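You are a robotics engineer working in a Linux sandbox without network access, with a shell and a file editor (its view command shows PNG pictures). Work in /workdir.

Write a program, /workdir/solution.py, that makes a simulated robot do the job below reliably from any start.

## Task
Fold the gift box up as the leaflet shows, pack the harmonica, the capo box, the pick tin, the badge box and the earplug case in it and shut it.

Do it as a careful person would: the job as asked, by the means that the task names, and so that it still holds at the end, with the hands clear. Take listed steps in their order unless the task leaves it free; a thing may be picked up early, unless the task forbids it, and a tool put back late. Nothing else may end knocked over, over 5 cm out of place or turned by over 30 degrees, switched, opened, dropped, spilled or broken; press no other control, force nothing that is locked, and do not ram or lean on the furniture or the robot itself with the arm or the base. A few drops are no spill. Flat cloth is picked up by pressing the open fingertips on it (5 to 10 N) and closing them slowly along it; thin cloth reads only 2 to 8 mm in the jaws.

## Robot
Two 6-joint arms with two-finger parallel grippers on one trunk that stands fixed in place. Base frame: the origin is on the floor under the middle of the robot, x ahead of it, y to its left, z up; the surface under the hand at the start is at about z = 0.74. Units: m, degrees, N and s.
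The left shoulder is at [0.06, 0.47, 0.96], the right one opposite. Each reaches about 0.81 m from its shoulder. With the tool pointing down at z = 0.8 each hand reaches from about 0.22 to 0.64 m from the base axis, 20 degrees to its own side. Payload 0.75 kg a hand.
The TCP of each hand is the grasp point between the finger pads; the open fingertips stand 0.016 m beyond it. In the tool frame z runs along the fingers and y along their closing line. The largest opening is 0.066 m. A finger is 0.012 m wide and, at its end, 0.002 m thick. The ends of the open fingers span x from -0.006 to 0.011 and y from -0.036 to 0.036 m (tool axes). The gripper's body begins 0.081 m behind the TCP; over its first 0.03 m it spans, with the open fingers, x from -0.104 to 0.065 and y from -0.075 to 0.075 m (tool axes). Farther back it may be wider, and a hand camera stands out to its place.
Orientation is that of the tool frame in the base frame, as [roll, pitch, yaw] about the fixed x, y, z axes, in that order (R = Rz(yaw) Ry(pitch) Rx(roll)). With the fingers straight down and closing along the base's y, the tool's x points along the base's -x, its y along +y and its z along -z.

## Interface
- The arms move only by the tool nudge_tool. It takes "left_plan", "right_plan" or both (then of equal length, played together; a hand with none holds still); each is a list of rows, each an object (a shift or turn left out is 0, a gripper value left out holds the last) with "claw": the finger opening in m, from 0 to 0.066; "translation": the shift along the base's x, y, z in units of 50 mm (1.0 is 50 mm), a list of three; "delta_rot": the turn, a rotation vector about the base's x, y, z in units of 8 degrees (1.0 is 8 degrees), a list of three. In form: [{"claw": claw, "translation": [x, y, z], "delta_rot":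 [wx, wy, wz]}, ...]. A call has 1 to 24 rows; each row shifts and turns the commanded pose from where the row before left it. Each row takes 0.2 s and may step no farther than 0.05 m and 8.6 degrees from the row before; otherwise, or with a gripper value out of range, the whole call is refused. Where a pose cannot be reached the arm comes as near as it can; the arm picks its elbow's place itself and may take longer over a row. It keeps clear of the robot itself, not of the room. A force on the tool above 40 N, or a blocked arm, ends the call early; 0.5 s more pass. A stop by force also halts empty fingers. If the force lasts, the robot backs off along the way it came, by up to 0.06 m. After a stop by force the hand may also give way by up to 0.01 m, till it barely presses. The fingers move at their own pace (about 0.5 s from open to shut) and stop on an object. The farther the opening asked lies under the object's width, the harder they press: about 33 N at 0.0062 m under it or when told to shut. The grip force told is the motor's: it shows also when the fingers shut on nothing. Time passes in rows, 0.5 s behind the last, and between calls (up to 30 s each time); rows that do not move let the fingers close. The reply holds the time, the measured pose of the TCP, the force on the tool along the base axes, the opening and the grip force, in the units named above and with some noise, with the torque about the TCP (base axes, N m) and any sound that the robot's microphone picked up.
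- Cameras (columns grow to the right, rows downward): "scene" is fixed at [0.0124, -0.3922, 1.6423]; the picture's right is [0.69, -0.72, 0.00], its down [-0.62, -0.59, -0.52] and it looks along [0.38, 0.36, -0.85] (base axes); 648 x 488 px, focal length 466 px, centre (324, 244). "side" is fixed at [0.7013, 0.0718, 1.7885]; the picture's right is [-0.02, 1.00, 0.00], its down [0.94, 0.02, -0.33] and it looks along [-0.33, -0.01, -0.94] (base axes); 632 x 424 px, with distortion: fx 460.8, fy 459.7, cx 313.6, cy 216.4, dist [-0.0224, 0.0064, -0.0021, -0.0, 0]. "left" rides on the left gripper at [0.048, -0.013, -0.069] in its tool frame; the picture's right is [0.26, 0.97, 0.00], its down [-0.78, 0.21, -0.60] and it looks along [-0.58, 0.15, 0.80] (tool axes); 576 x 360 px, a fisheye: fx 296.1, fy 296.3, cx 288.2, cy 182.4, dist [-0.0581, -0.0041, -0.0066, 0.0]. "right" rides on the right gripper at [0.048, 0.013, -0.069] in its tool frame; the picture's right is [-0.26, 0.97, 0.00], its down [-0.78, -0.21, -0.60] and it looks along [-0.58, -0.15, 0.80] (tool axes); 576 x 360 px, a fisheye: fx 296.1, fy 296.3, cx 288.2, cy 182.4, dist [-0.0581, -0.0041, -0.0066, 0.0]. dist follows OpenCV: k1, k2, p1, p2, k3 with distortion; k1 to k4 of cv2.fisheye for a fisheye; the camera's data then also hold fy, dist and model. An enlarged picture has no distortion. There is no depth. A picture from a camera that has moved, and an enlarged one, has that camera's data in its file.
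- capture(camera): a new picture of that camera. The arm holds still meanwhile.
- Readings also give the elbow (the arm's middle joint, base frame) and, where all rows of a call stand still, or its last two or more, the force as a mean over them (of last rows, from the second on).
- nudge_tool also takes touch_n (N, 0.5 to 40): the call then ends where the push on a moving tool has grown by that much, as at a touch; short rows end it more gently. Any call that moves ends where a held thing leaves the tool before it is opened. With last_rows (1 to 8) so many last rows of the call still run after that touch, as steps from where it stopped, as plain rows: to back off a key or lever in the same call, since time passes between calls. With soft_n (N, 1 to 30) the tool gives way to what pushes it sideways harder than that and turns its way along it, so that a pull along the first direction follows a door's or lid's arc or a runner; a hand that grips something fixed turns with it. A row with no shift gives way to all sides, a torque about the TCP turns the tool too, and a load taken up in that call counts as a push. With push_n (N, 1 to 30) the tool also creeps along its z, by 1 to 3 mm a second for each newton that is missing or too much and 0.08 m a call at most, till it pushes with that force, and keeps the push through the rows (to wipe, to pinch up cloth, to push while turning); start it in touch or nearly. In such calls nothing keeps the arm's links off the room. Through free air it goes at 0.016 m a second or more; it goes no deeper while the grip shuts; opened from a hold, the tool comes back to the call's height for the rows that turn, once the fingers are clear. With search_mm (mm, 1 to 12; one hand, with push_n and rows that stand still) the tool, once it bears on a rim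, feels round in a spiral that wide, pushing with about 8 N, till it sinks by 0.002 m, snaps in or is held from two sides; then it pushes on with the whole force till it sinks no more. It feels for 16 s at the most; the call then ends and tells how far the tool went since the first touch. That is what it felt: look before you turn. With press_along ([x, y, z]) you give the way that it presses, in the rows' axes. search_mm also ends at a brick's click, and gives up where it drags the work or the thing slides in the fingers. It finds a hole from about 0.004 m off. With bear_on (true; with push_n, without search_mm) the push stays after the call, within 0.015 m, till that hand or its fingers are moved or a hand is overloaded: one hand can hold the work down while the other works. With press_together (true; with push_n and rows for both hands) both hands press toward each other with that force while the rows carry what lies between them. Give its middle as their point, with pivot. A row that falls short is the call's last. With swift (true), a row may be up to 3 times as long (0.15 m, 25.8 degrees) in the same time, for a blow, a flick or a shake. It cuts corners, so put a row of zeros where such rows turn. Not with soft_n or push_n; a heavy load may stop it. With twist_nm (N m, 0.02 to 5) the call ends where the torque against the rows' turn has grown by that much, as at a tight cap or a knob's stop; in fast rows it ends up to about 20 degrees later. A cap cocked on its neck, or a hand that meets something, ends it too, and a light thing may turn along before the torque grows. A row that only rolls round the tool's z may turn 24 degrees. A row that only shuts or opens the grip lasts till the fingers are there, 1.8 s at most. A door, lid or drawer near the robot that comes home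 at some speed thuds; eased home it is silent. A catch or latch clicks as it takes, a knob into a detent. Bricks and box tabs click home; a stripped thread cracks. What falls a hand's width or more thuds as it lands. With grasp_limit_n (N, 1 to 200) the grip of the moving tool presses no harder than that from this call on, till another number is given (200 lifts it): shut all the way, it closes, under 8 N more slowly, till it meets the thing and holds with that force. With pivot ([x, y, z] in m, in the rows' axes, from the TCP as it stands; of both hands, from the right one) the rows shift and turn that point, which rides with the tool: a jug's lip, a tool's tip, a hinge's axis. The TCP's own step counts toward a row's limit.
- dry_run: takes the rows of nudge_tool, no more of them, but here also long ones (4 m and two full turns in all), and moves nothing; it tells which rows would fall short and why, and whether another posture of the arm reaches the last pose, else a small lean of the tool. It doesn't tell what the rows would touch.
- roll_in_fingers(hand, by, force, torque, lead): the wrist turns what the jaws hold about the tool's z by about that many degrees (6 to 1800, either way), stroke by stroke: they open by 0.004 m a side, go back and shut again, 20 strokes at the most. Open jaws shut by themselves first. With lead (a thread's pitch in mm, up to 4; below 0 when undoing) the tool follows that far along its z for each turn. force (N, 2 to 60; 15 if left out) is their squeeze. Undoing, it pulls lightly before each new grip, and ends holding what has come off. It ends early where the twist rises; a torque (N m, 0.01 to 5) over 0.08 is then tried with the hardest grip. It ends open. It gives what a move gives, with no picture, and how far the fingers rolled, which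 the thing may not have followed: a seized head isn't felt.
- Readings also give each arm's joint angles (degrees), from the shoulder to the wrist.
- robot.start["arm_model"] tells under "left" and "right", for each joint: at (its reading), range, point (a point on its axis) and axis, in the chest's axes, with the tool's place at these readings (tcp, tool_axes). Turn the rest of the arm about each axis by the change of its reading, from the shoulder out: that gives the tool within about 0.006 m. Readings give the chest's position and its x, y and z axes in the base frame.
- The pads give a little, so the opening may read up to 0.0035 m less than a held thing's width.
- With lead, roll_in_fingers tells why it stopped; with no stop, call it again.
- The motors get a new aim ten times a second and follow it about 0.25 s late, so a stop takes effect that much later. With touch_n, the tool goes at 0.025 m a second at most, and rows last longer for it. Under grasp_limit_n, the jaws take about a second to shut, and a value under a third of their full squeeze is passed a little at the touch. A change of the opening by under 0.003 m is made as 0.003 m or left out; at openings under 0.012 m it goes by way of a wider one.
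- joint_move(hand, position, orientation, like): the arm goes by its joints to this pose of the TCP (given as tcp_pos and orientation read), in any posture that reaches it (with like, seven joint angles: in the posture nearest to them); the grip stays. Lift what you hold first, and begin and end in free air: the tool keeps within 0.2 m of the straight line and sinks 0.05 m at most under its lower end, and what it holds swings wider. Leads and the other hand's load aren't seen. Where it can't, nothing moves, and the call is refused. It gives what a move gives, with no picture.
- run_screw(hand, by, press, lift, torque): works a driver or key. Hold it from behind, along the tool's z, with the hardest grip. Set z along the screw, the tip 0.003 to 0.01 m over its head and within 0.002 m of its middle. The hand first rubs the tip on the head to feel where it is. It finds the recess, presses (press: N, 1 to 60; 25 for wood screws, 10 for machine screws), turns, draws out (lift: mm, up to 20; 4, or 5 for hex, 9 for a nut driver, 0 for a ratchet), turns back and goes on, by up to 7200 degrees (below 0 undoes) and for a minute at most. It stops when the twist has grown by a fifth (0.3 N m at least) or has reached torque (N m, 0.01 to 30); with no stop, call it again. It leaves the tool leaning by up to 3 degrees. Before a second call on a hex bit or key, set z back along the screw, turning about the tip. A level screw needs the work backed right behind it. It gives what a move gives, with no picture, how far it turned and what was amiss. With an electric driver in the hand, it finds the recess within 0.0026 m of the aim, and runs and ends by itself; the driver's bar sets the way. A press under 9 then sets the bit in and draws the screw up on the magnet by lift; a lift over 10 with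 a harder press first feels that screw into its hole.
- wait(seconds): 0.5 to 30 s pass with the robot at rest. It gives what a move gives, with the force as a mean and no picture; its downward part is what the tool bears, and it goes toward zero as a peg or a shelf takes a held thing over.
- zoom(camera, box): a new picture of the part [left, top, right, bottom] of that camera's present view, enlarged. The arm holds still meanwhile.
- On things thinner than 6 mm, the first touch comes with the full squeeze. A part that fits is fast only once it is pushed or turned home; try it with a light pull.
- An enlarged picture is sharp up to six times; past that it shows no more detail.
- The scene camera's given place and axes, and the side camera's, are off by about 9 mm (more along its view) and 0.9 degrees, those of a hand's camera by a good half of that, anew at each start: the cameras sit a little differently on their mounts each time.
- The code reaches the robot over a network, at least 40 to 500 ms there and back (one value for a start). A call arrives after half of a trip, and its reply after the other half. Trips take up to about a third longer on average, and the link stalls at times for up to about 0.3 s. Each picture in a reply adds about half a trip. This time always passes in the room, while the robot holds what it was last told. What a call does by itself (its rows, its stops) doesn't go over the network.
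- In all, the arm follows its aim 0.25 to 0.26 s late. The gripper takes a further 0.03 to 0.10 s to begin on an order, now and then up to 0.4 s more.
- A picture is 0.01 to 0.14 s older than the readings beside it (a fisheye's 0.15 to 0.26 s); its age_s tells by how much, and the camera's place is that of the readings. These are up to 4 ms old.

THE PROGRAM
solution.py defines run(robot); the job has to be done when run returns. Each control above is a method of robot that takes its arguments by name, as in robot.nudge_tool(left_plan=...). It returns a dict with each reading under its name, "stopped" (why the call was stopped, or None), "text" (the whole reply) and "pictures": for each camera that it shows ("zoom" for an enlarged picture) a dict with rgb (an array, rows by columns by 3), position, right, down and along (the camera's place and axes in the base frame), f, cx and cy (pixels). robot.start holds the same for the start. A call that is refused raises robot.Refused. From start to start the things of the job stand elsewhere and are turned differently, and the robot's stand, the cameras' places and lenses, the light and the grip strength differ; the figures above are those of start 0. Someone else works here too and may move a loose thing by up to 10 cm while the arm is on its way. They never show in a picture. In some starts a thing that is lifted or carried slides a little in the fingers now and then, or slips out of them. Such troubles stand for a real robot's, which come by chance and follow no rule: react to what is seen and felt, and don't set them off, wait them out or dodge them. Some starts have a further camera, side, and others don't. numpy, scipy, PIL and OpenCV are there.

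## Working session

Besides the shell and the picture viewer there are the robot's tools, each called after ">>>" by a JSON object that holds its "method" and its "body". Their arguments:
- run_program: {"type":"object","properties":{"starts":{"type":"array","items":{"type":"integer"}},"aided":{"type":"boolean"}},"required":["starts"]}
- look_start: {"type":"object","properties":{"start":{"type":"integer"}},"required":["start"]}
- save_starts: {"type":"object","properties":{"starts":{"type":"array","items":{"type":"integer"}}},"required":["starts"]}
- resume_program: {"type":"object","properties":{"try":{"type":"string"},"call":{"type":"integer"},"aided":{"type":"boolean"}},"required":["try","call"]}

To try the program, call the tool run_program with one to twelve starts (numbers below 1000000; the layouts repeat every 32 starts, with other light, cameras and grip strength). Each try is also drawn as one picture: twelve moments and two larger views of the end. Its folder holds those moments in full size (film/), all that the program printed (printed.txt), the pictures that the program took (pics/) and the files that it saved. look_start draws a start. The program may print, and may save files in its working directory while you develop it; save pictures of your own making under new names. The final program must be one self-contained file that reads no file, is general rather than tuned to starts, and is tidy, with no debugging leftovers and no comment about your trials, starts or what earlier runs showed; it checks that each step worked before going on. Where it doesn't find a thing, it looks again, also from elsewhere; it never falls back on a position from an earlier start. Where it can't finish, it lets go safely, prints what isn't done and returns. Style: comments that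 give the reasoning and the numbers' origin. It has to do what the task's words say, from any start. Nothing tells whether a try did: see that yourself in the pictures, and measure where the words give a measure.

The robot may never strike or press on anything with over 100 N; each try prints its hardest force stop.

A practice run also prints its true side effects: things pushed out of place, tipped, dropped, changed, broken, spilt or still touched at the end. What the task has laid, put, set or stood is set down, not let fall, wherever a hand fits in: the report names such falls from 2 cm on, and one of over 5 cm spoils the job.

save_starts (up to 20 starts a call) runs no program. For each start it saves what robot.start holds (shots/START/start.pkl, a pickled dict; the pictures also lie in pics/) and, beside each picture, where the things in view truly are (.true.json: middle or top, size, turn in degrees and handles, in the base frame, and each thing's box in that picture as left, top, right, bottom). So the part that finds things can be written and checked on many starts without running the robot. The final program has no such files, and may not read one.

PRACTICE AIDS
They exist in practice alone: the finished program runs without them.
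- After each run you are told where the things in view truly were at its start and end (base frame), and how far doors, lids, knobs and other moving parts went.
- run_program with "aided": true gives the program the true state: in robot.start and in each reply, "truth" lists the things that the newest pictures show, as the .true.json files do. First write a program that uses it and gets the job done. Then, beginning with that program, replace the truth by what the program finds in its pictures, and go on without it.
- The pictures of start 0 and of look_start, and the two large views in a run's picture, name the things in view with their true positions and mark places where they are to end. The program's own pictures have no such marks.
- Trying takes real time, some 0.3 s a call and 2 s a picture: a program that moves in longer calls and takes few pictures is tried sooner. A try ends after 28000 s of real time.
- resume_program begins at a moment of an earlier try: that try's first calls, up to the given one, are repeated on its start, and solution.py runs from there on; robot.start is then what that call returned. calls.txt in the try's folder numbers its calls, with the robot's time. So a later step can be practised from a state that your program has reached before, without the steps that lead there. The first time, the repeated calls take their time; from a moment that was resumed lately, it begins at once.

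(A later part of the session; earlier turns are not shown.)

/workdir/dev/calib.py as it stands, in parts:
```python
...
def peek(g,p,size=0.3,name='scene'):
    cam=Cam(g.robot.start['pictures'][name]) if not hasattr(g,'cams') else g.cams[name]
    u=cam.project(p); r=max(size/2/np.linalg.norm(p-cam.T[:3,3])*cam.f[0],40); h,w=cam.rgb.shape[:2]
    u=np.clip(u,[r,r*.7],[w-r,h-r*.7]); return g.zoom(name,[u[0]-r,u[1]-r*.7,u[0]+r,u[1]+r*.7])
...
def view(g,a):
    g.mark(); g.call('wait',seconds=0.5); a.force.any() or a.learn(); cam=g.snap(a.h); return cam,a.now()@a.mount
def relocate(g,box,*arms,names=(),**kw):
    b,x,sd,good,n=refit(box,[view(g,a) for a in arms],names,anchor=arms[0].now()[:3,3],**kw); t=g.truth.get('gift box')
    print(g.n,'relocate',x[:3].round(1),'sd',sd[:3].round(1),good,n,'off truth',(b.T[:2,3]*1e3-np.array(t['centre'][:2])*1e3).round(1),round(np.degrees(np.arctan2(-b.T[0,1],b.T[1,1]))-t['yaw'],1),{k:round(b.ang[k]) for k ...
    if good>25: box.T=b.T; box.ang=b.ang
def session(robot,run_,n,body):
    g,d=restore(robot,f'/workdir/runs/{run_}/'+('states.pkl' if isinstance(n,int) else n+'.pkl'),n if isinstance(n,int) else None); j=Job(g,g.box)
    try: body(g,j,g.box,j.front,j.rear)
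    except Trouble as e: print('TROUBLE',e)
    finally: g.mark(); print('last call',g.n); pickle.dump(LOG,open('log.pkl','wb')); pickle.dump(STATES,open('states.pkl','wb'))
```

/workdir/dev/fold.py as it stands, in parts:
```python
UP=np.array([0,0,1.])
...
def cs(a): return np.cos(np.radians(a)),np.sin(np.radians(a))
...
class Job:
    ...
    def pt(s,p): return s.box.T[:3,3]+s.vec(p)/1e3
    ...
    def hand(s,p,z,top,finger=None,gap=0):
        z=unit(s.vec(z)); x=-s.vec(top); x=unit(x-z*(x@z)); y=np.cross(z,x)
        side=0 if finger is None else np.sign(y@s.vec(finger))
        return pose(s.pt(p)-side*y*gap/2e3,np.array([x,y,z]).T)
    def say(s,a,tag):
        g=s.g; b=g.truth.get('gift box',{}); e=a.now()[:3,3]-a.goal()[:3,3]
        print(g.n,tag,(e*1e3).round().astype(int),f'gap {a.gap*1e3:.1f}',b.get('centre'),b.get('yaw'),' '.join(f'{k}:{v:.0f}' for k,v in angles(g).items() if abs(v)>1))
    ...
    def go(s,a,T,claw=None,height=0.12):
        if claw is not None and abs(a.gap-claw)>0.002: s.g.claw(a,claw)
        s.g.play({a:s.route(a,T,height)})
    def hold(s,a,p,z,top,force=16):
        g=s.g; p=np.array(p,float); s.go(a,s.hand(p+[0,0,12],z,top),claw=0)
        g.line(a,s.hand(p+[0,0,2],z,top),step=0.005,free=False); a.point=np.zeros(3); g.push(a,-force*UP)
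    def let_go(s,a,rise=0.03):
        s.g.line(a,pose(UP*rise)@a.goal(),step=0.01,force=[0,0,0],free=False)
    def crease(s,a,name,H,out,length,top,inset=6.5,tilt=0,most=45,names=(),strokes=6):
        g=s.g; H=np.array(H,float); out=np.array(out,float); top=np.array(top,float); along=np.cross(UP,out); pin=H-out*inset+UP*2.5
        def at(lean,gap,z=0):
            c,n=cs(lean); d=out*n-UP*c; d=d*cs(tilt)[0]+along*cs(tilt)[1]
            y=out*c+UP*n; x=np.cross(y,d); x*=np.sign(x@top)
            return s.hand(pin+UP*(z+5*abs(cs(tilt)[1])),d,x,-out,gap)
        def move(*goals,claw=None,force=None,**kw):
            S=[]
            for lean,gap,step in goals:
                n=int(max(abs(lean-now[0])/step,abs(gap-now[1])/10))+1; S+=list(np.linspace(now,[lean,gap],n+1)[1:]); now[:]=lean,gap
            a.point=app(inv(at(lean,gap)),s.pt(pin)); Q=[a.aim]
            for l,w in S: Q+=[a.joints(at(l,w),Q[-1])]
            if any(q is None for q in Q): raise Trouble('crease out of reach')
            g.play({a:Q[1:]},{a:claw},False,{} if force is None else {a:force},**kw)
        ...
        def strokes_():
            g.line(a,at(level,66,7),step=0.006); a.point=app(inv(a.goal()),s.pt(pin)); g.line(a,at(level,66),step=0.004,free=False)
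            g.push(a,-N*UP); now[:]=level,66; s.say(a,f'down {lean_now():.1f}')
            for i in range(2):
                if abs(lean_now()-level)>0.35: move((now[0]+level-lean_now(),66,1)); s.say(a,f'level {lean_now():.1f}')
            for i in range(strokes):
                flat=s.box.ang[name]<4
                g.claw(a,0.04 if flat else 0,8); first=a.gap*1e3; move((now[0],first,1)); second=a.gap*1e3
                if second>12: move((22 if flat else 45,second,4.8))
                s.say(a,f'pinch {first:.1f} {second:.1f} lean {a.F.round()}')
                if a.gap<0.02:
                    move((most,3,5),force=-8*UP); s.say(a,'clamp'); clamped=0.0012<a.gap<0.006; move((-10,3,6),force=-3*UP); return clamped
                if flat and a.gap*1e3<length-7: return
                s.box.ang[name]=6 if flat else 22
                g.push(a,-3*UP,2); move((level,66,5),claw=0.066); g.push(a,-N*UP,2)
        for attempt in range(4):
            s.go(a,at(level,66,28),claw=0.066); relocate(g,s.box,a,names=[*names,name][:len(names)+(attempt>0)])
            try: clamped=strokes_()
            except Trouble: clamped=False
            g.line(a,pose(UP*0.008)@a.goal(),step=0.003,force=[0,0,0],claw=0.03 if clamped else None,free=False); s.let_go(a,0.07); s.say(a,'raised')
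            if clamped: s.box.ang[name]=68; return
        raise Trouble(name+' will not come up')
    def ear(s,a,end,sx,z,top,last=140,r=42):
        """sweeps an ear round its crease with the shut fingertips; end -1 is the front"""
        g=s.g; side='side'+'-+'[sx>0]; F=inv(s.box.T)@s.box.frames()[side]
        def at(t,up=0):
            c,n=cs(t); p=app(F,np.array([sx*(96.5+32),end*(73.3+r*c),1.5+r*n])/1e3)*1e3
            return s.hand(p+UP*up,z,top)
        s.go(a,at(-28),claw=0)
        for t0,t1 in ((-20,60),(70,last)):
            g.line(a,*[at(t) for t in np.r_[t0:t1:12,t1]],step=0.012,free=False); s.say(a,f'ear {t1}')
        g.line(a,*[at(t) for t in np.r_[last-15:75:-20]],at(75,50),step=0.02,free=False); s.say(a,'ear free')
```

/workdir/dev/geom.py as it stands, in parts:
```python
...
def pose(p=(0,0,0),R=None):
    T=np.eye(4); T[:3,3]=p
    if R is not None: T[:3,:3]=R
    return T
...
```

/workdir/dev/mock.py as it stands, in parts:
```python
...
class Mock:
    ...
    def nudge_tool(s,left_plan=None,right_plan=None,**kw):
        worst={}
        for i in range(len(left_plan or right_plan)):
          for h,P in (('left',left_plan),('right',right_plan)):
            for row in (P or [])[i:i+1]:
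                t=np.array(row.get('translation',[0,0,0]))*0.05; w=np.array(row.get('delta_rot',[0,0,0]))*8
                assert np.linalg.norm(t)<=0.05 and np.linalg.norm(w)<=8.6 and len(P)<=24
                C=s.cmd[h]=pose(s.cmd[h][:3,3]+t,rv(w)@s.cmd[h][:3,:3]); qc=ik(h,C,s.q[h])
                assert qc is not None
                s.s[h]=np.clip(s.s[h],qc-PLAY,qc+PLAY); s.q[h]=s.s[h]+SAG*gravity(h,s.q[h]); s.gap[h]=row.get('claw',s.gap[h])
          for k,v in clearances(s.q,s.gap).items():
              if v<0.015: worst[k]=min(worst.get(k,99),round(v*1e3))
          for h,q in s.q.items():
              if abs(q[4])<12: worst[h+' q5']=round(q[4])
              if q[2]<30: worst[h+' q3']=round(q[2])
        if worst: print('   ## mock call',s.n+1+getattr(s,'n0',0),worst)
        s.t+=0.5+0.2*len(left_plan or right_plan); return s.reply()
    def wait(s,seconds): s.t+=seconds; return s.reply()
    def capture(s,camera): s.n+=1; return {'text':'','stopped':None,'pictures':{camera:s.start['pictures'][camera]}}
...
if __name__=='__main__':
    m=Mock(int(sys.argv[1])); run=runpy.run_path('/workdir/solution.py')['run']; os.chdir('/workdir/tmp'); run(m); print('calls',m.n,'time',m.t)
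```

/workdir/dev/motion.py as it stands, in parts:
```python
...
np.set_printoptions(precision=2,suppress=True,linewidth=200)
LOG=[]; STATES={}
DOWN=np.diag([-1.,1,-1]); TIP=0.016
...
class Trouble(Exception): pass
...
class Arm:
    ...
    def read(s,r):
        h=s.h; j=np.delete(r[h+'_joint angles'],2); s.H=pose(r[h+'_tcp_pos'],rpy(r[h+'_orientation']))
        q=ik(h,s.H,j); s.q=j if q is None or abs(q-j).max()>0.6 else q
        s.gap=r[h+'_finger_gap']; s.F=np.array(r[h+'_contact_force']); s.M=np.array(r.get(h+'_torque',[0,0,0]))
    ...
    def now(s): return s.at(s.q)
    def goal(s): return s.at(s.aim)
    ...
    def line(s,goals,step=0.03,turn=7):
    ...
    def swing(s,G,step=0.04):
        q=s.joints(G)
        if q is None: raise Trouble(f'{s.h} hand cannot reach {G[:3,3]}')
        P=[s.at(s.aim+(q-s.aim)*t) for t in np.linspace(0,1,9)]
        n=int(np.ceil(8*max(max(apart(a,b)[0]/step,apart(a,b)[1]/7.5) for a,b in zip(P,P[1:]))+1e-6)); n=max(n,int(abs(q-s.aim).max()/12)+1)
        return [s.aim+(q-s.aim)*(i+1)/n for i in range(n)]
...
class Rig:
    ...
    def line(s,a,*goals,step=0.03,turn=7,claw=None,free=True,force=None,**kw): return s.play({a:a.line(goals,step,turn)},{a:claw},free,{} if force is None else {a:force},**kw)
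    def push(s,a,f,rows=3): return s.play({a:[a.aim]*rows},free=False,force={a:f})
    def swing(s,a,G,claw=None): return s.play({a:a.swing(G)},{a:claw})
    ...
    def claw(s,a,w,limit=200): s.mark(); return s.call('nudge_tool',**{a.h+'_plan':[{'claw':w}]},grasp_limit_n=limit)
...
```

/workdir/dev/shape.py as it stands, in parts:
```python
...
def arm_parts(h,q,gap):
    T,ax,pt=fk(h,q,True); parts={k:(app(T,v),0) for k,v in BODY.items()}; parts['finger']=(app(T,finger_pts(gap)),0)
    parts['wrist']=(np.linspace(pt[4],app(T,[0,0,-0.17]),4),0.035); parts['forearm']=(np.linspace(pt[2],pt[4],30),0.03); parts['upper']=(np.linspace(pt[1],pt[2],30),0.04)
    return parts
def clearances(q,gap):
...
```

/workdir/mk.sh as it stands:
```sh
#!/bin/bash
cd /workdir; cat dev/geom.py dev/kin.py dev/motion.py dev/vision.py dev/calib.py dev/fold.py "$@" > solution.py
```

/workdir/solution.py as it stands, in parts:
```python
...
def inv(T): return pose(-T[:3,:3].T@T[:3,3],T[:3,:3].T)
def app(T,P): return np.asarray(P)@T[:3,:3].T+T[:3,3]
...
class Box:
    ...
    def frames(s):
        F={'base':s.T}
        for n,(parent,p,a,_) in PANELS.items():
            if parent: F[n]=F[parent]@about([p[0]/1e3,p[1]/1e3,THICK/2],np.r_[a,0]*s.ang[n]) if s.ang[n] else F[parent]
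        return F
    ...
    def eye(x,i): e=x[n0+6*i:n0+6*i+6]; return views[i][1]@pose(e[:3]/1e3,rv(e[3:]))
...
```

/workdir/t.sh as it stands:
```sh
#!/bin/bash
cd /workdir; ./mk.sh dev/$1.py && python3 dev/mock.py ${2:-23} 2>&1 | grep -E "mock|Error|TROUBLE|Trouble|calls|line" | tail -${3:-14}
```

>>> {"method": "resume_program", "body": {"try": "029_start23", "call": 85, "aided": true}}

```text
start 23: the program ran to its end; ended at 181 s after 36 calls; force stops 0; side effects: none; picture: runs/032_start23/film.png
truly, at the start (base frame, m): gift box middle [0.388, -0.06, 0.741], turned -4.0 degrees; harmonica middle [0.428, -0.369, 0.75], turned -20.0 degrees; gift box inside top [0.388, -0.059, 0.743], turned -4.0 degrees; capo box middle [0.598, -0.346, 0.75], turned 98.0 degrees; pick tin middle [0.325, -0.477, 0.749], turned 149.0 degrees; badge box middle [0.291, 0.298, 0.749], turned 172.0 degrees; earplug case middle [0.473, 0.441, 0.75], turned -24.0 degrees; gift box inner wall middle [0.375, -0.222, 0.741], turned to -0.0 degrees (shut 90.0, open 0.0); gift box wall top middle [0.378, -0.193, 0.741], turned to -0.0 degrees (shut 90.0, open 0.0); gift box front wall middle [0.38, -0.163, 0.741], turned to -0.0 degrees (shut 90.0, open 0.0); gift box right front ear middle [0.503, -0.172, 0.741], turned to -0.0 degrees (shut 90.0, open 0.0); gift box left front ear middle [0.257, -0.153, 0.741], turned to -0.0 degrees (shut 90.0, open 0.0); gift box left back ear middle [0.273, 0.051, 0.741], turned to 0.0 degrees (shut 90.0, open 0.0); gift box left lid wing middle [0.291, 0.152, 0.741], turned to 0.0 degrees (shut 90.0, open 0.0); gift box left side middle [0.265, -0.051, 0.741], turned to 0.0 degrees (shut 90.0, open 0.0); gift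 box back wall middle [0.395, 0.043, 0.741], turned to -0.0 degrees (shut 90.0, open 0.0)
truly, at the end (base frame, m): gift box middle [0.396, -0.057, 0.742], turned -5.0 degrees; harmonica middle [0.428, -0.369, 0.75], turned -20.0 degrees; gift box inside top [0.396, -0.056, 0.743], turned -5.0 degrees; capo box middle [0.598, -0.346, 0.75], turned 98.0 degrees; pick tin middle [0.325, -0.477, 0.749], turned 149.0 degrees; badge box middle [0.291, 0.298, 0.749], turned 172.0 degrees; earplug case middle [0.473, 0.441, 0.75], turned -24.0 degrees; gift box right side middle [0.519, -0.068, 0.744], turned to 6.0 degrees (shut 90.0, open 0.0); gift box right front ear middle [0.51, -0.17, 0.744], turned to 0.2 degrees (shut 90.0, open 0.0); gift box right back ear middle [0.527, 0.034, 0.744], turned to 0.1 degrees (shut 90.0, open 0.0); gift box front wall middle [0.387, -0.16, 0.742], turned to 0.0 degrees (shut 90.0, open 0.0); gift box wall top middle [0.385, -0.19, 0.742], turned to -0.0 degrees (shut 90.0, open 0.0); gift box inner wall middle [0.382, -0.219, 0.742], turned to -0.0 degrees (shut 90.0, open 0.0); gift box back wall middle [0.405, 0.045, 0.742], turned to -0.0 degrees (shut 90.0, open 0.0); gift box left side middle [0.291, -0.048, 0.767], turned to 69.6 degrees (shut 90.0, open 0.0); gift box left front ear middle [0.282, -0.151, 0.766], turned to 0.2 degrees (shut 90.0, open 0.0)
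truly, parts that move: gift box inner wall turns from 90 (shut) to 0 (open) degrees: -0 at the start, -0 to -0 on the way, -0 at the end; gift box wall top turns from 90 (shut) to 0 (open) degrees: -0 at the start, -0 to -0 on the way, -0 at the end; gift box front wall turns from 90 (shut) to 0 (open) degrees: -0 at the start, -0 to -0 on the way, 0 at the end; gift box right front ear turns from 90 (shut) to 0 (open) degrees: -0 at the start, -0 to 0.2 on the way, 0.2 at the end; gift box left front ear turns from 90 (shut) to 0 (open) degrees: -0 at the start, -0 to 0.2 on the way, 0.2 at the end; gift box left back ear turns from 90 (shut) to 0 (open) degrees: 0 at the start, 0 to 0 on the way, 0 at the end; gift box left lid wing turns from 90 (shut) to 0 (open) degrees: 0 at the start, 0 to 0 on the way, 0 at the end; gift box left side turns from 90 (shut) to 0 (open) degrees: 0 at the start, 0 to 69.9 on the way, 69.6 at the end
 [20. 11. 17.] [0.402, -0.055, 0.742] 0.7 edge-B 2.2
94 1 gap 58.8 grip 6.1 A [ 92.2 -40.    3.4] B [150.9 -40.1   4.4] F [19. 13. 16.] [0.402, -0.055, 0.741] 3.7 edge-B 2.0
95 4 gap 58.4 grip 6.9 A [ 92.  -39.9   3.7] B [150.3 -39.9   7.8] F [17. 11. 17.] [0.402, -0.055, 0.741] 7.2 edge-B 1.9
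96 7 gap 58.2 grip 6.4 A [ 92.3 -40.    3.7] B [150.  -40.   10.9] F [16. 10. 17.] [0.402, -0.055, 0.741] 10.6 edge-B 1.8
97 7 gap 58.2 grip 6.6 A [ 92.3 -39.9   3.8] B [150.  -40.   11.1] F [14. 10. 17.] [0.402, -0.055, 0.741] 10.8 edge-B 1.9
98 7 gap 58.2 grip 7.0 A [ 92.2 -39.9   3.8] B [149.9 -40.   11.1] F [15.  9. 17.] [0.402, -0.055, 0.741] 10.8 edge-B 1.9
99 10 gap 58.2 grip 6.5 A [ 92.1 -39.6   3.9] B [149.4 -39.7  14. ] F [14. 10. 17.] [0.402, -0.055, 0.741] 13.9 edge-B 1.8
100 13 gap 58.0 grip 6.9 A [ 92.  -39.6   3.9] B [148.5 -39.7  17.1] F [12. 10. 18.] [0.402, -0.055, 0.741] 17.5 edge-B 1.8
101 16 gap 57.6 grip 6.7 A [ 92.2 -39.5   4.1] B [147.5 -39.6  20. ] F [14. 12. 17.] [0.402, -0.055, 0.741] 20.6 edge-B 1.6
106 relocate [ 0.7  2.2 -0.3] sd [1.  1.7 0.3] 116 123 off truth [ 2.3 -3. ] 0.4 {'side-': 71}
109 down 5 14 gap 65.8 grip 0.2 A [ 93.5 -38.    3.5] B [159.3 -37.9   2. ] F [-14. -10.  14.] [0.4, -0.056, 0.742] 4.0 edge-B 4.7
110 pinch gap 54.0 grip 6.8 A [ 95.9 -37.4   3.5] B [149.9 -37.1   1.9] F [-12.  -8.  16.] [0.402, -0.056, 0.742] 3.9 edge-B 4.7
111 -1.9 gap 53.8 grip 6.6 A [ 95.8 -37.5   3.6] B [149.6 -37.3   2.8] F [24. 16. 13.] [0.402, -0.056, 0.742] 4.8 edge-B 4.7
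112 1 gap 53.6 grip 5.7 A [ 95.5 -38.1   3.7] B [149.1 -38.3   5.3] F [22. 15. 12.] [0.401, -0.056, 0.742] 7.6 edge-B 4.7
113 4 gap 53.2 grip 4.5 A [ 95.  -38.1   3.7] B [148.  -38.4   7.9] F [22. 14. 12.] [0.401, -0.056, 0.742] 10.3 edge-B 4.5
114 7 gap 53.2 grip 4.0 A [ 94.4 -38.5   3.9] B [147.2 -38.9  10.9] F [20. 14. 12.] [0.4, -0.056, 0.741] 13.5 edge-B 4.4
115 7 gap 53.2 grip 4.6 A [ 94.4 -38.5   3.9] B [147.1 -39.   11. ] F [13.  9. 12.] [0.4, -0.056, 0.741] 13.6 edge-B 4.4
116 7 gap 53.2 grip 4.6 A [ 94.4 -38.5   3.9] B [147.1 -39.   11. ] F [12.  9. 13.] [0.4, -0.056, 0.741] 13.6 edge-B 4.4
117 10 gap 53.0 grip 4.1 A [ 94.6 -38.4   4. ] B [146.7 -38.9  13.4] F [18. 14. 13.] [0.4, -0.056, 0.741] 16.2 edge-B 4.3
118 13 gap 52.8 grip 3.2 A [ 94.3 -38.3   3.8] B [145.7 -38.9  16.1] F [19. 15. 13.] [0.4, -0.056, 0.741] 19.6 edge-B 4.6
119 16 gap 52.8 grip 4.4 A [ 94.1 -38.3   4.1] B [144.8 -38.9  19. ] F [18. 13. 13.] [0.4, -0.056, 0.741] 22.4 edge-B 4.1
last call 121
```

```bash
cd /workdir && python3 - <<'E'
f=open('dev/fold.py').read()
a=f.index("            for i in range(strokes):\n                flat="); b=f.index("    def ear(")
f=f[:a]+'''            for i in range(strokes):
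                flat=s.box.ang[name]<8
                g.claw(a,0.04 if flat else 0,8); first=a.gap*1e3; move((now[0],first,1)); second=a.gap*1e3
                if second>6: move((18,second,1.5 if flat else 3),(45,second,2.5 if flat else 3))
                s.say(a,f'pinch {first:.1f} {second:.1f} lean {a.F.round()}')
                if a.gap<0.0012 or flat and a.gap<0.043: return False
                if a.gap<0.006: move((most,3,4),force=-8*UP); s.say(a,'clamp'); move((-10,3,6),force=-3*UP); return True
                s.box.ang[name]=22
                if a.gap<0.03: move((10,a.gap*1e3,5),force=-3*UP)
                else: g.push(a,-3*UP,2)
                move((level,66,5),claw=0.066); g.push(a,-N*UP,2)
        for attempt in range(4):
            s.go(a,at(level,66,28),claw=0.066); relocate(g,s.box,a,names=[*names,name][:len(names)+(attempt>0)])
            try: clamped=strokes_()
            except Trouble: clamped=False
            g.line(a,pose(UP*0.008)@a.goal(),step=0.003,force=[0,0,0],claw=min(a.gap+0.025,0.066) if 0.0012<a.gap<0.038 else None,free=False); s.let_go(a,0.07); s.say(a,'raised')
            if clamped: s.box.ang[name]=68; return
        raise Trouble(name+' will not come up')
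'''+f[b:]
open('dev/fold.py','w').write(f)
E
cat > dev/e13.py <<'E'
def body(g,j,box,F,B):
    j.crease(F,'side-',(-96.5,-30,0),(-1,0,0),53,(0,1,0))
    g.swing(F,j.hand((20,-100,130),(0,-0.1,-1),(0,1,0)),claw=0.066); relocate(g,box,F,names=['side-'])
    j.crease(F,'side+',(96.5,-40,0),(1,0,0),53,(0,1,0),tilt=8,names=['side-'])
    g.swing(F,j.hand((0,-100,130),(0,-0.1,-1),(0,1,0)),claw=0.066); relocate(g,box,F,names=['side-','side+'])
    j.hold(B,(0,110,0),(0,-0.45,-1),(1,0,0),20)
    j.ear(F,-1,-1,(0,0.1,-1),(0,1,0)); j.ear(F,-1,1,(0.1,0.15,-1),(0,1,0))
    box.ang.update({'front ear+':75,'front ear-':75})
    g.swing(F,j.hand((0,-150,130),(0,-0.1,-1),(0,1,0)),claw=0.066); relocate(g,box,F,names=['side-','side+'])
def run(robot): session(robot,'008_start23','cal',body)
E
./t.sh e13 23 3
```

```text
   ## mock call 96 {'rbar-platform': 11}
TROUBLE side- will not come up
calls 55 time 75.5
```

>>> {"method": "resume_program", "body": {"try": "008_start23", "call": 46, "aided": true}}

```text
start 23: the program ran to its end; ended at 249 s after 91 calls; force stops 0; side effects: gift box back is still touched; picture: runs/033_start23/film.png
truly, at the start (base frame, m): gift box middle [0.388, -0.06, 0.741], turned -4.0 degrees; harmonica middle [0.428, -0.369, 0.75], turned -20.0 degrees; gift box inside top [0.388, -0.059, 0.743], turned -4.0 degrees; capo box middle [0.598, -0.346, 0.75], turned 98.0 degrees; pick tin middle [0.325, -0.477, 0.749], turned 149.0 degrees; badge box middle [0.291, 0.298, 0.749], turned 172.0 degrees; earplug case middle [0.473, 0.441, 0.75], turned -24.0 degrees; gift box inner wall middle [0.375, -0.222, 0.741], turned to -0.0 degrees (shut 90.0, open 0.0); gift box wall top middle [0.378, -0.193, 0.741], turned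 to -0.0 degrees (shut 90.0, open 0.0); gift box front wall middle [0.38, -0.163, 0.741], turned to -0.0 degrees (shut 90.0, open 0.0); gift box right front ear middle [0.503, -0.172, 0.741], turned to -0.0 degrees (shut 90.0, open 0.0); gift box left front ear middle [0.257, -0.153, 0.741], turned to -0.0 degrees (shut 90.0, open 0.0); gift box left back ear middle [0.273, 0.051, 0.741], turned to 0.0 degrees (shut 90.0, open 0.0); gift box left lid wing middle [0.291, 0.152, 0.741], turned to 0.0 degrees (shut 90.0, open 0.0); gift box left side middle [0.265, -0.051, 0.741], turned to 0.0 degrees (shut 90.0, open 0.0); gift box back wall middle [0.395, 0.043, 0.741], turned to -0.0 degrees (shut 90.0, open 0.0)
truly, at the end (base frame, m): gift box middle [0.396, -0.06, 0.741], turned -5.0 degrees; harmonica middle [0.428, -0.369, 0.75], turned -20.0 degrees; gift box inside top [0.396, -0.059, 0.743], turned -5.0 degrees; capo box middle [0.598, -0.346, 0.75], turned 98.0 degrees; pick tin middle [0.325, -0.477, 0.749], turned 149.0 degrees; badge box middle [0.291, 0.298, 0.749], turned 172.0 degrees; earplug case middle [0.473, 0.441, 0.75], turned -24.0 degrees; gift box back wall middle [0.404, 0.042, 0.741], turned to -0.0 degrees (shut 90.0, open 0.0); gift box lid middle [0.413, 0.14, 0.741], turned to 0.0 degrees (shut 90.0, open 0.0); gift box right back ear middle [0.51, 0.033, 0.766], turned to -1.3 degrees (shut 90.0, open 0.0); gift box left back ear middle [0.294, 0.051, 0.764], turned to 0.0 degrees (shut 90.0, open 0.0); gift box right lid wing middle [0.525, 0.134, 0.742], turned to 0.1 degrees (shut 90.0, open 0.0); gift box inner wall middle [0.382, -0.222, 0.743], turned to 1.3 degrees (shut 90.0, open 0.0); gift box wall top middle [0.385,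 -0.193, 0.742], turned to 1.1 degrees (shut 90.0, open 0.0); gift box left lid wing middle [0.301, 0.153, 0.742], turned to 0.3 degrees (shut 90.0, open 0.0); gift box front wall middle [0.387, -0.163, 0.742], turned to 0.0 degrees (shut 90.0, open 0.0)
truly, parts that move: gift box inner wall turns from 90 (shut) to 0 (open) degrees: -0 at the start, -0 to 1.7 on the way, 1.3 at the end; gift box wall top turns from 90 (shut) to 0 (open) degrees: -0 at the start, -0 to 1.8 on the way, 1.1 at the end; gift box front wall turns from 90 (shut) to 0 (open) degrees: -0 at the start, -4.7 to 0.2 on the way, 0 at the end; gift box right front ear turns from 90 (shut) to 0 (open) degrees: -0 at the start, -1.2 to 12.6 on the way, 0.5 at the end; gift box left front ear turns from 90 (shut) to 0 (open) degrees: -0 at the start, -0.6 to 148.6 on the way, 75.7 at the end; gift box left back ear turns from 90 (shut) to 0 (open) degrees: 0 at the start, 0 to 0 on the way, 0 at the end; gift box left lid wing turns from 90 (shut) to 0 (open) degrees: 0 at the start, 0 to 0.3 on the way, 0.3 at the end; gift box left side turns from 90 (shut) to 0 (open) degrees: 0 at the start, 0 to 116.5 on the way, 56.2 at the end
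.6 59.6 lean [-14. -12.  10.] [-1  1 -5] gap 39.6 [0.389, -0.06, 0.741] -4.0 -side:13
58 raised [0 1 0] gap 40.4 [0.388, -0.06, 0.742] -4.0 -side:13
62 relocate [ 0.8 -0.1 -0.1] sd [0.8 1.1 0.3] 142 143 off truth [ 2.5 -1.8] -0.4 {'side-': 13}
65 down -2.2 [1 0 2] gap 65.8 [0.389, -0.059, 0.741] -4.0 -side:13
68 pinch 56.8 56.6 lean [-17. -15.  15.] [-1  2 -1] gap 48.0 [0.391, -0.058, 0.741] -5.0 -side:59
74 pinch 43.6 36.4 lean [-13. -13.   8.] [ 3  0 -6] gap 12.6 [0.387, -0.058, 0.741] -5.0 -side:116
79 pinch 19.6 2.4 lean [-15. -14.  18.] [-8  2  2] gap 2.4 [0.378, -0.056, 0.742] -5.0 -side:88
80 clamp [-1  5  5] gap 12.6 [0.397, -0.053, 0.742] -5.0 -side:116
83 raised [1 1 0] gap 27.6 [0.405, -0.057, 0.742] -3.0 -side:64
86 relocate [16.8  1.2  1.4] sd [1.  0.7 0.3] 228 230 off truth [ 2.5 -3.6] -0.0 {'side-': 65}
89 relocate [-1.  -0.5 -0.1] sd [0.9 1.3 0.3] 136 136 off truth [ 1.5 -4.4] -0.1 {'side-': 65}
92 down -2.0 [ 0 -2  0] gap 66.0 [0.405, -0.057, 0.742] -3.0 -side:64
96 pinch 59.6 59.6 lean [6. 5. 9.] [-2 -2 -6] gap 38.0 [0.404, -0.057, 0.742] -3.0 -side:64 +side:15
98 raised [ 1  0 -2] gap 39.2 [0.402, -0.058, 0.742] -4.0 -side:64 +side:15
102 relocate [-2.7 -0.7 -0.4] sd [1.  2.  0.3] 114 114 off truth [ 1.7 -4.3] 0.5 {'side-': 65, 'side+': 14}
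105 down -2.1 [0 0 0] gap 66.0 [0.402, -0.058, 0.742] -4.0 -side:64 +side:15
108 pinch 56.4 56.2 lean [ 8.  5. 12.] [ 1 -1 -1] gap 47.0 [0.401, -0.058, 0.741] -4.0 -side:63 +side:63
114 pinch 44.8 36.2 lean [3. 4. 9.] [ -5  -3 -10] gap 3.6 [0.406, -0.062, 0.742] -4.0 -side:63 +side:127
115 clamp [ 5 -4  2] gap 3.0 [0.405, -0.063, 0.741] -4.0 -side:63 +side:129
118 raised [ 2 -1 -2] gap 27.6 [0.394, -0.06, 0.742] -5.0 -side:63 +side:70
121 relocate [-7.2 -2.1 -1.7] sd [1.1 0.7 0.3] 209 211 off truth [ 2.4 -4.3] -0.2 {'side-': 64, 'side+': 71}
128 ear 60 [ 0 -3 -3] gap 0.0 [0.398, -0.06, 0.742] -4.0 -front ear:48 -side:92
129 ear 140 [ 3 -2 -1] gap 0.0 [0.398, -0.06, 0.741] -4.0 -front ear:149 -side:64
130 ear free [2 0 0] gap 0.0 [0.398, -0.06, 0.741] -4.0 -front ear:76 -side:56
132 ear 60 [ 7 -7  1] gap 0.0 [0.398, -0.06, 0.743] -4.0 inner wall:2 wall top:2 front wall:-5 +front ear:13 back wall:1 +side:115
133 ear 140 [ 3 -3 -2] gap 0.0 [0.398, -0.06, 0.741] -4.0 wall top:1 +back ear:-1 +side:117
134 ear free [0 2 1] gap 0.0 [0.396, -0.06, 0.741] -5.0 wall top:1 +back ear:-1 +side:71
137 relocate [2.2 0.4 0.4] sd [1.2 0.7 0.3] 214 218 off truth [ 2.4 -4.1] 0.1 {'side-': 59, 'side+': 72}
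last call 137
```

```bash
cd /workdir && python3 - <<'E'
m=open('dev/mock.py').read()
m=m.replace("          for k,v in clearances(s.q,s.gap).items():","          for k,v in {**clearances(s.q,s.gap),**s.boxgaps()}.items():")
m=m.replace("    def wait(s,seconds)","""    def boxgaps(s):
        G=s.G; out={}
        if not G.get('STATES'): return out
        d=pickle.loads(G['STATES'][max(G['STATES'])])
        if d['T'] is None: return out
        for n,F in G['Box'](d['T'],d['ang']).frames().items():
            P=G['PRISMS'][n][0]
            if abs(F[2,2])>0.999 and F[2,3]<0.745: continue
            for h in s.q:
                for a,(A,r) in arm_parts(h,s.q[h],s.gap[h]).items():
                    if a not in ('finger','upper'): out[f'{h[0]}{a}-{n}']=(app(inv(F),A)@P[:,:3].T-P[:,3]).max(1).min()-r+0.005
        return out
    def wait(s,seconds)""")
m=m.replace("os.chdir('/workdir/tmp'); run(m)","m.G=run.__globals__; m.G['MOCK']=True; os.chdir('/workdir/tmp'); run(m)")
m=m.replace("m=Mock(int(sys.argv[1])); run=runpy.run_path('/workdir/solution.py')['run'];","m=Mock(int(sys.argv[1])); G={}; exec(compile(open('/workdir/solution.py').read(),'solution.py','exec'),G); run=G['run'];")
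open('dev/mock.py','w').write(m)
mo=open('dev/motion.py').read()
mo=mo.replace("LOG=[]; STATES={}","LOG=[]; STATES={}; MOCK=False")
open('dev/motion.py','w').write(mo)
c=open('dev/calib.py').read()
c=c.replace("def relocate(g,box,*arms,names=(),**kw):\n","def relocate(g,box,*arms,names=(),**kw):\n    if MOCK: return [view(g,a) for a in arms]\n")
open('dev/calib.py','w').write(c)
f=open('dev/fold.py').read()
a=f.index("            for i in range(strokes):\n                flat="); b=f.index("        for attempt in range(4):\n            s.go(a,at(level")
f=f[:a]+'''            for i in range(6):
                flat=s.box.ang[name]<8
                g.claw(a,0.04 if flat else 0,8); first=a.gap*1e3
                if MOCK: first=(58,50,45,3)[i]; g.claw(a,first/1e3)
                move((now[0],first,1)); second=a.gap*1e3
                if second>6: move((18,second,1.5 if flat else 3),(29 if flat else 45,second,2 if flat else 3))
                s.say(a,f'pinch {first:.1f} {second:.1f} lean')
                if a.gap<0.0012 or flat and a.gap<0.043: return False
                if a.gap<0.02 and not enough:
                    if a.gap>0.005: move((15,3,5),force=-5*UP)
                    g.claw(a,0.003 if MOCK else 0,16); move((most,3,4),force=-8*UP); s.say(a,'clamp'); move((-10,3,6),force=-3*UP); s.box.ang[name]=70; return True
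                s.box.ang[name]=11 if flat else 27 if i<2 else 38
                if a.gap<0.03: move((10,a.gap*1e3,5),force=-3*UP)
                else: g.push(a,-3*UP,2)
                move((level,66,5),claw=0.066)
                if enough and s.box.ang[name]>=enough: return True
                g.push(a,-N*UP,2)
'''+f[b:]
f=f.replace("names=(),strokes=6):","names=(),enough=None):").replace("if clamped: s.box.ang[name]=68; return","if clamped: return")
f=f[:f.index("    def ear(")]+'''    def ear(s,a,end,sx,z,top,last=140,r=45):
        """sweeps an ear round its crease with the shut fingertips; end -1 is the front"""
        g=s.g
        def at(t,up=0,x=0): c,n=cs(t); return s.hand((sx*(95-r*n+x),end*(73.3+r*c),30+up),z,top)
        s.go(a,at(0,x=45),claw=0)
        for t0,t1 in ((0,60),(70,last)):
            g.line(a,*[at(t) for t in np.r_[t0:t1:12,t1]],step=0.012,free=False); s.say(a,f'ear {t1}')
        g.line(a,*[at(t) for t in np.r_[last-15:75:-20]],at(70,x=12),at(70,50,12),step=0.02,free=False); s.say(a,'ear free')
        s.box.ang[('front','back')[end>0]+' ear'+'-+'[sx>0]]=76
    def roll(s,a,top):
        g=s.g; start=s.box.ang['inner']
        def tip(f,t,i,d=36):
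            F=Box(np.eye(4),{'front':f,'top':t,'inner':i}).frames()['inner']; p=lambda d:app(F,[0,-0.1364-d/1e3,0])*1e3
            c,n=cs(70); return p(52)-(52-d)*np.array([0,-c,n]) if f+t+i<70 else p(d)
        def at(p,lean,gap): c,n=cs(lean); return s.hand(p,(0,n,-c),top,(0,c,n),gap)
        p=tip(0,0,start); s.go(a,at(p+[0,-16,0],45,0),claw=0)
        for K in ([(0,0,start),(8,8,42),(20,15,44)],[(33,18,44),(45,22,44),(58,26,44),(70,30,44)]):
            g.line(a,*[at(tip(*k),45,0) for k in K],step=0.007,free=False); s.say(a,f'roll {K[-1]}')
        for k in ((80,35,45),(87,41,47),(90,50,52),(90,58,58),(90,66,66),(90,74,74),(90,82,82),(90,90,90)):
            p=tip(*k); lean=min(45,np.degrees(np.arctan2(p[2]-20,p[1]+78))); lean=min(lean,(180-k[1]-k[2])/2+3)
            gap=np.clip((p[1]+78+(90-k[0])*0.6)/cs(lean)[0],0,66)
            g.line(a,at(p,lean,gap),step=0.005,turn=3,claw=gap/1e3,free=False); s.say(a,f'roll {k} {lean:.0f} {gap:.0f}')
'''
open('dev/fold.py','w').write(f)
E
cat > dev/e13.py <<'E'
def body(g,j,box,F,B):
    j.crease(F,'side-',(-96.5,-30,0),(-1,0,0),53,(0,1,0))
    g.swing(F,j.hand((20,-100,130),(0,-0.1,-1),(0,1,0)),claw=0.066); relocate(g,box,F,names=['side-'])
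    j.crease(F,'side+',(96.5,-40,0),(1,0,0),53,(0,1,0),tilt=8,names=['side-'])
    g.swing(F,j.hand((0,-100,130),(0,-0.1,-1),(0,1,0)),claw=0.066); relocate(g,box,F,names=['side-','side+'])
    j.crease(F,'inner',(0,-136.4,0),(0,-1,0),52,(1,0,0),5,enough=25)
    g.swing(F,j.hand((0,-150,130),(0,-0.1,-1),(0,1,0)),claw=0.066); relocate(g,box,F,names=['side-','side+','inner'])
    j.hold(B,(0,55,0),(0,-0.7,-1),(1,0,0),20)
    j.ear(F,-1,-1,(0,0.1,-1),(-1,0.3,0)); j.ear(F,-1,1,(0.05,0.1,-1),(1,-0.3,0))
    j.roll(F,(1,0,0)); peek(g,j.pt((0,-60,20)),0.4)
def run(robot): session(robot,'008_start23','cal',body)
E
./t.sh e13 23 30
```

```text
   ## mock call 52 {'rbar-platform': 12}
   ## mock call 53 {'rbar-platform': 11}
   ## mock call 54 {'rbar-platform': 11}
   ## mock call 55 {'rbar-platform': 11}
   ## mock call 56 {'rbar-platform': 15}
   ## mock call 60 {'rbar-platform': 13}
   ## mock call 61 {'rbar-platform': 13}
   ## mock call 62 {'rbar-platform': 13}
   ## mock call 67 {'rbar-platform': 13}
   ## mock call 68 {'rbar-platform': 13}
   ## mock call 69 {'rbar-platform': 13}
   ## mock call 74 {'rbar-platform': 13}
   ## mock call 75 {'rbar-platform': 13}
   ## mock call 76 {'rbar-platform': 13}
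   ## mock call 79 {'rbar-table': 14}
   ## mock call 80 {'rbar-table': 6}
   ## mock call 104 {'rbar-table': 6}
   ## mock call 105 {'rbar-table': 7}
   ## mock call 111 {'rbar-table': 5}
   ## mock call 112 {'rbar-table': 5}
   ## mock call 117 {'rfish-side+': 12, 'rfish-front ear+': 9}
   ## mock call 119 {'rbar-table': 3, 'rfish-table': 14}
   ## mock call 120 {'rbar-table': 7, 'rfish-table': 15}
   ## mock call 162 {'rd405-leaflet': 4}
calls 131 time 192.20000000000013
```

```bash
cd /workdir && ls && ls dev && wc -l *.py && cat mk.sh t.sh && cat dev/e13.py
```

```text
dev
mk.sh
mont.py
pics
runs
shots
solution.py
start0
t.sh
tmp
base.py
calib.py
e1.py
e10.py
e11.py
e12.py
e13.py
e14.py
e2.py
e3.py
e4.py
e5.py
e6.py
e7.py
e8.py
e9.py
fold.py
geom.py
kin.py
mock.py
motion.py
shape.py
vision.py
   13 mont.py
  502 solution.py
  515 total
#!/bin/bash
cd /workdir; cat dev/geom.py dev/kin.py dev/motion.py dev/vision.py dev/calib.py dev/fold.py "$@" > solution.py
#!/bin/bash
cd /workdir; ./mk.sh dev/$1.py && python3 dev/mock.py ${2:-23} 2>&1 | grep -E "mock|Error|TROUBLE|Trouble|calls|line" | tail -${3:-14}
def body(g,j,box,F,B):
    j.crease(F,'side-',(-96.5,-30,0),(-1,0,0),53,(0,1,0))
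    g.swing(F,j.hand((20,-100,130),(0,-0.1,-1),(0,1,0)),claw=0.066); relocate(g,box,F,names=['side-'])
    j.crease(F,'side+',(96.5,-40,0),(1,0,0),53,(0,1,0),tilt=8,names=['side-'])
    g.swing(F,j.hand((0,-100,130),(0,-0.1,-1),(0,1,0)),claw=0.066); relocate(g,box,F,names=['side-','side+'])
    j.crease(F,'inner',(0,-136.4,0),(0,-1,0),52,(1,0,0),5,enough=25)
    g.swing(F,j.hand((0,-150,130),(0,-0.1,-1),(0,1,0)),claw=0.066); relocate(g,box,F,names=['side-','side+','inner'])
    j.hold(B,(0,55,0),(0,-0.7,-1),(1,0,0),20)
    j.ear(F,-1,-1,(0,0.1,-1),(-1,0.3,0)); j.ear(F,-1,1,(0.05,0.1,-1),(1,-0.3,0))
    j.roll(F,(1,0,0)); peek(g,j.pt((0,-60,20)),0.4)
def run(robot): session(robot,'008_start23','cal',body)
```

```bash
cd /workdir && cat fold.py
```

```text
cat: fold.py: No such file or directory
```

```bash
cd /workdir && cat geom.py kin.py motion.py
```

```text
cat: geom.py: No such file or directory
cat: kin.py: No such file or directory
cat: motion.py: No such file or directory
```

```bash
cd /workdir && cat vision.py calib.py
```

```text
cat: vision.py: No such file or directory
cat: calib.py: No such file or directory
```

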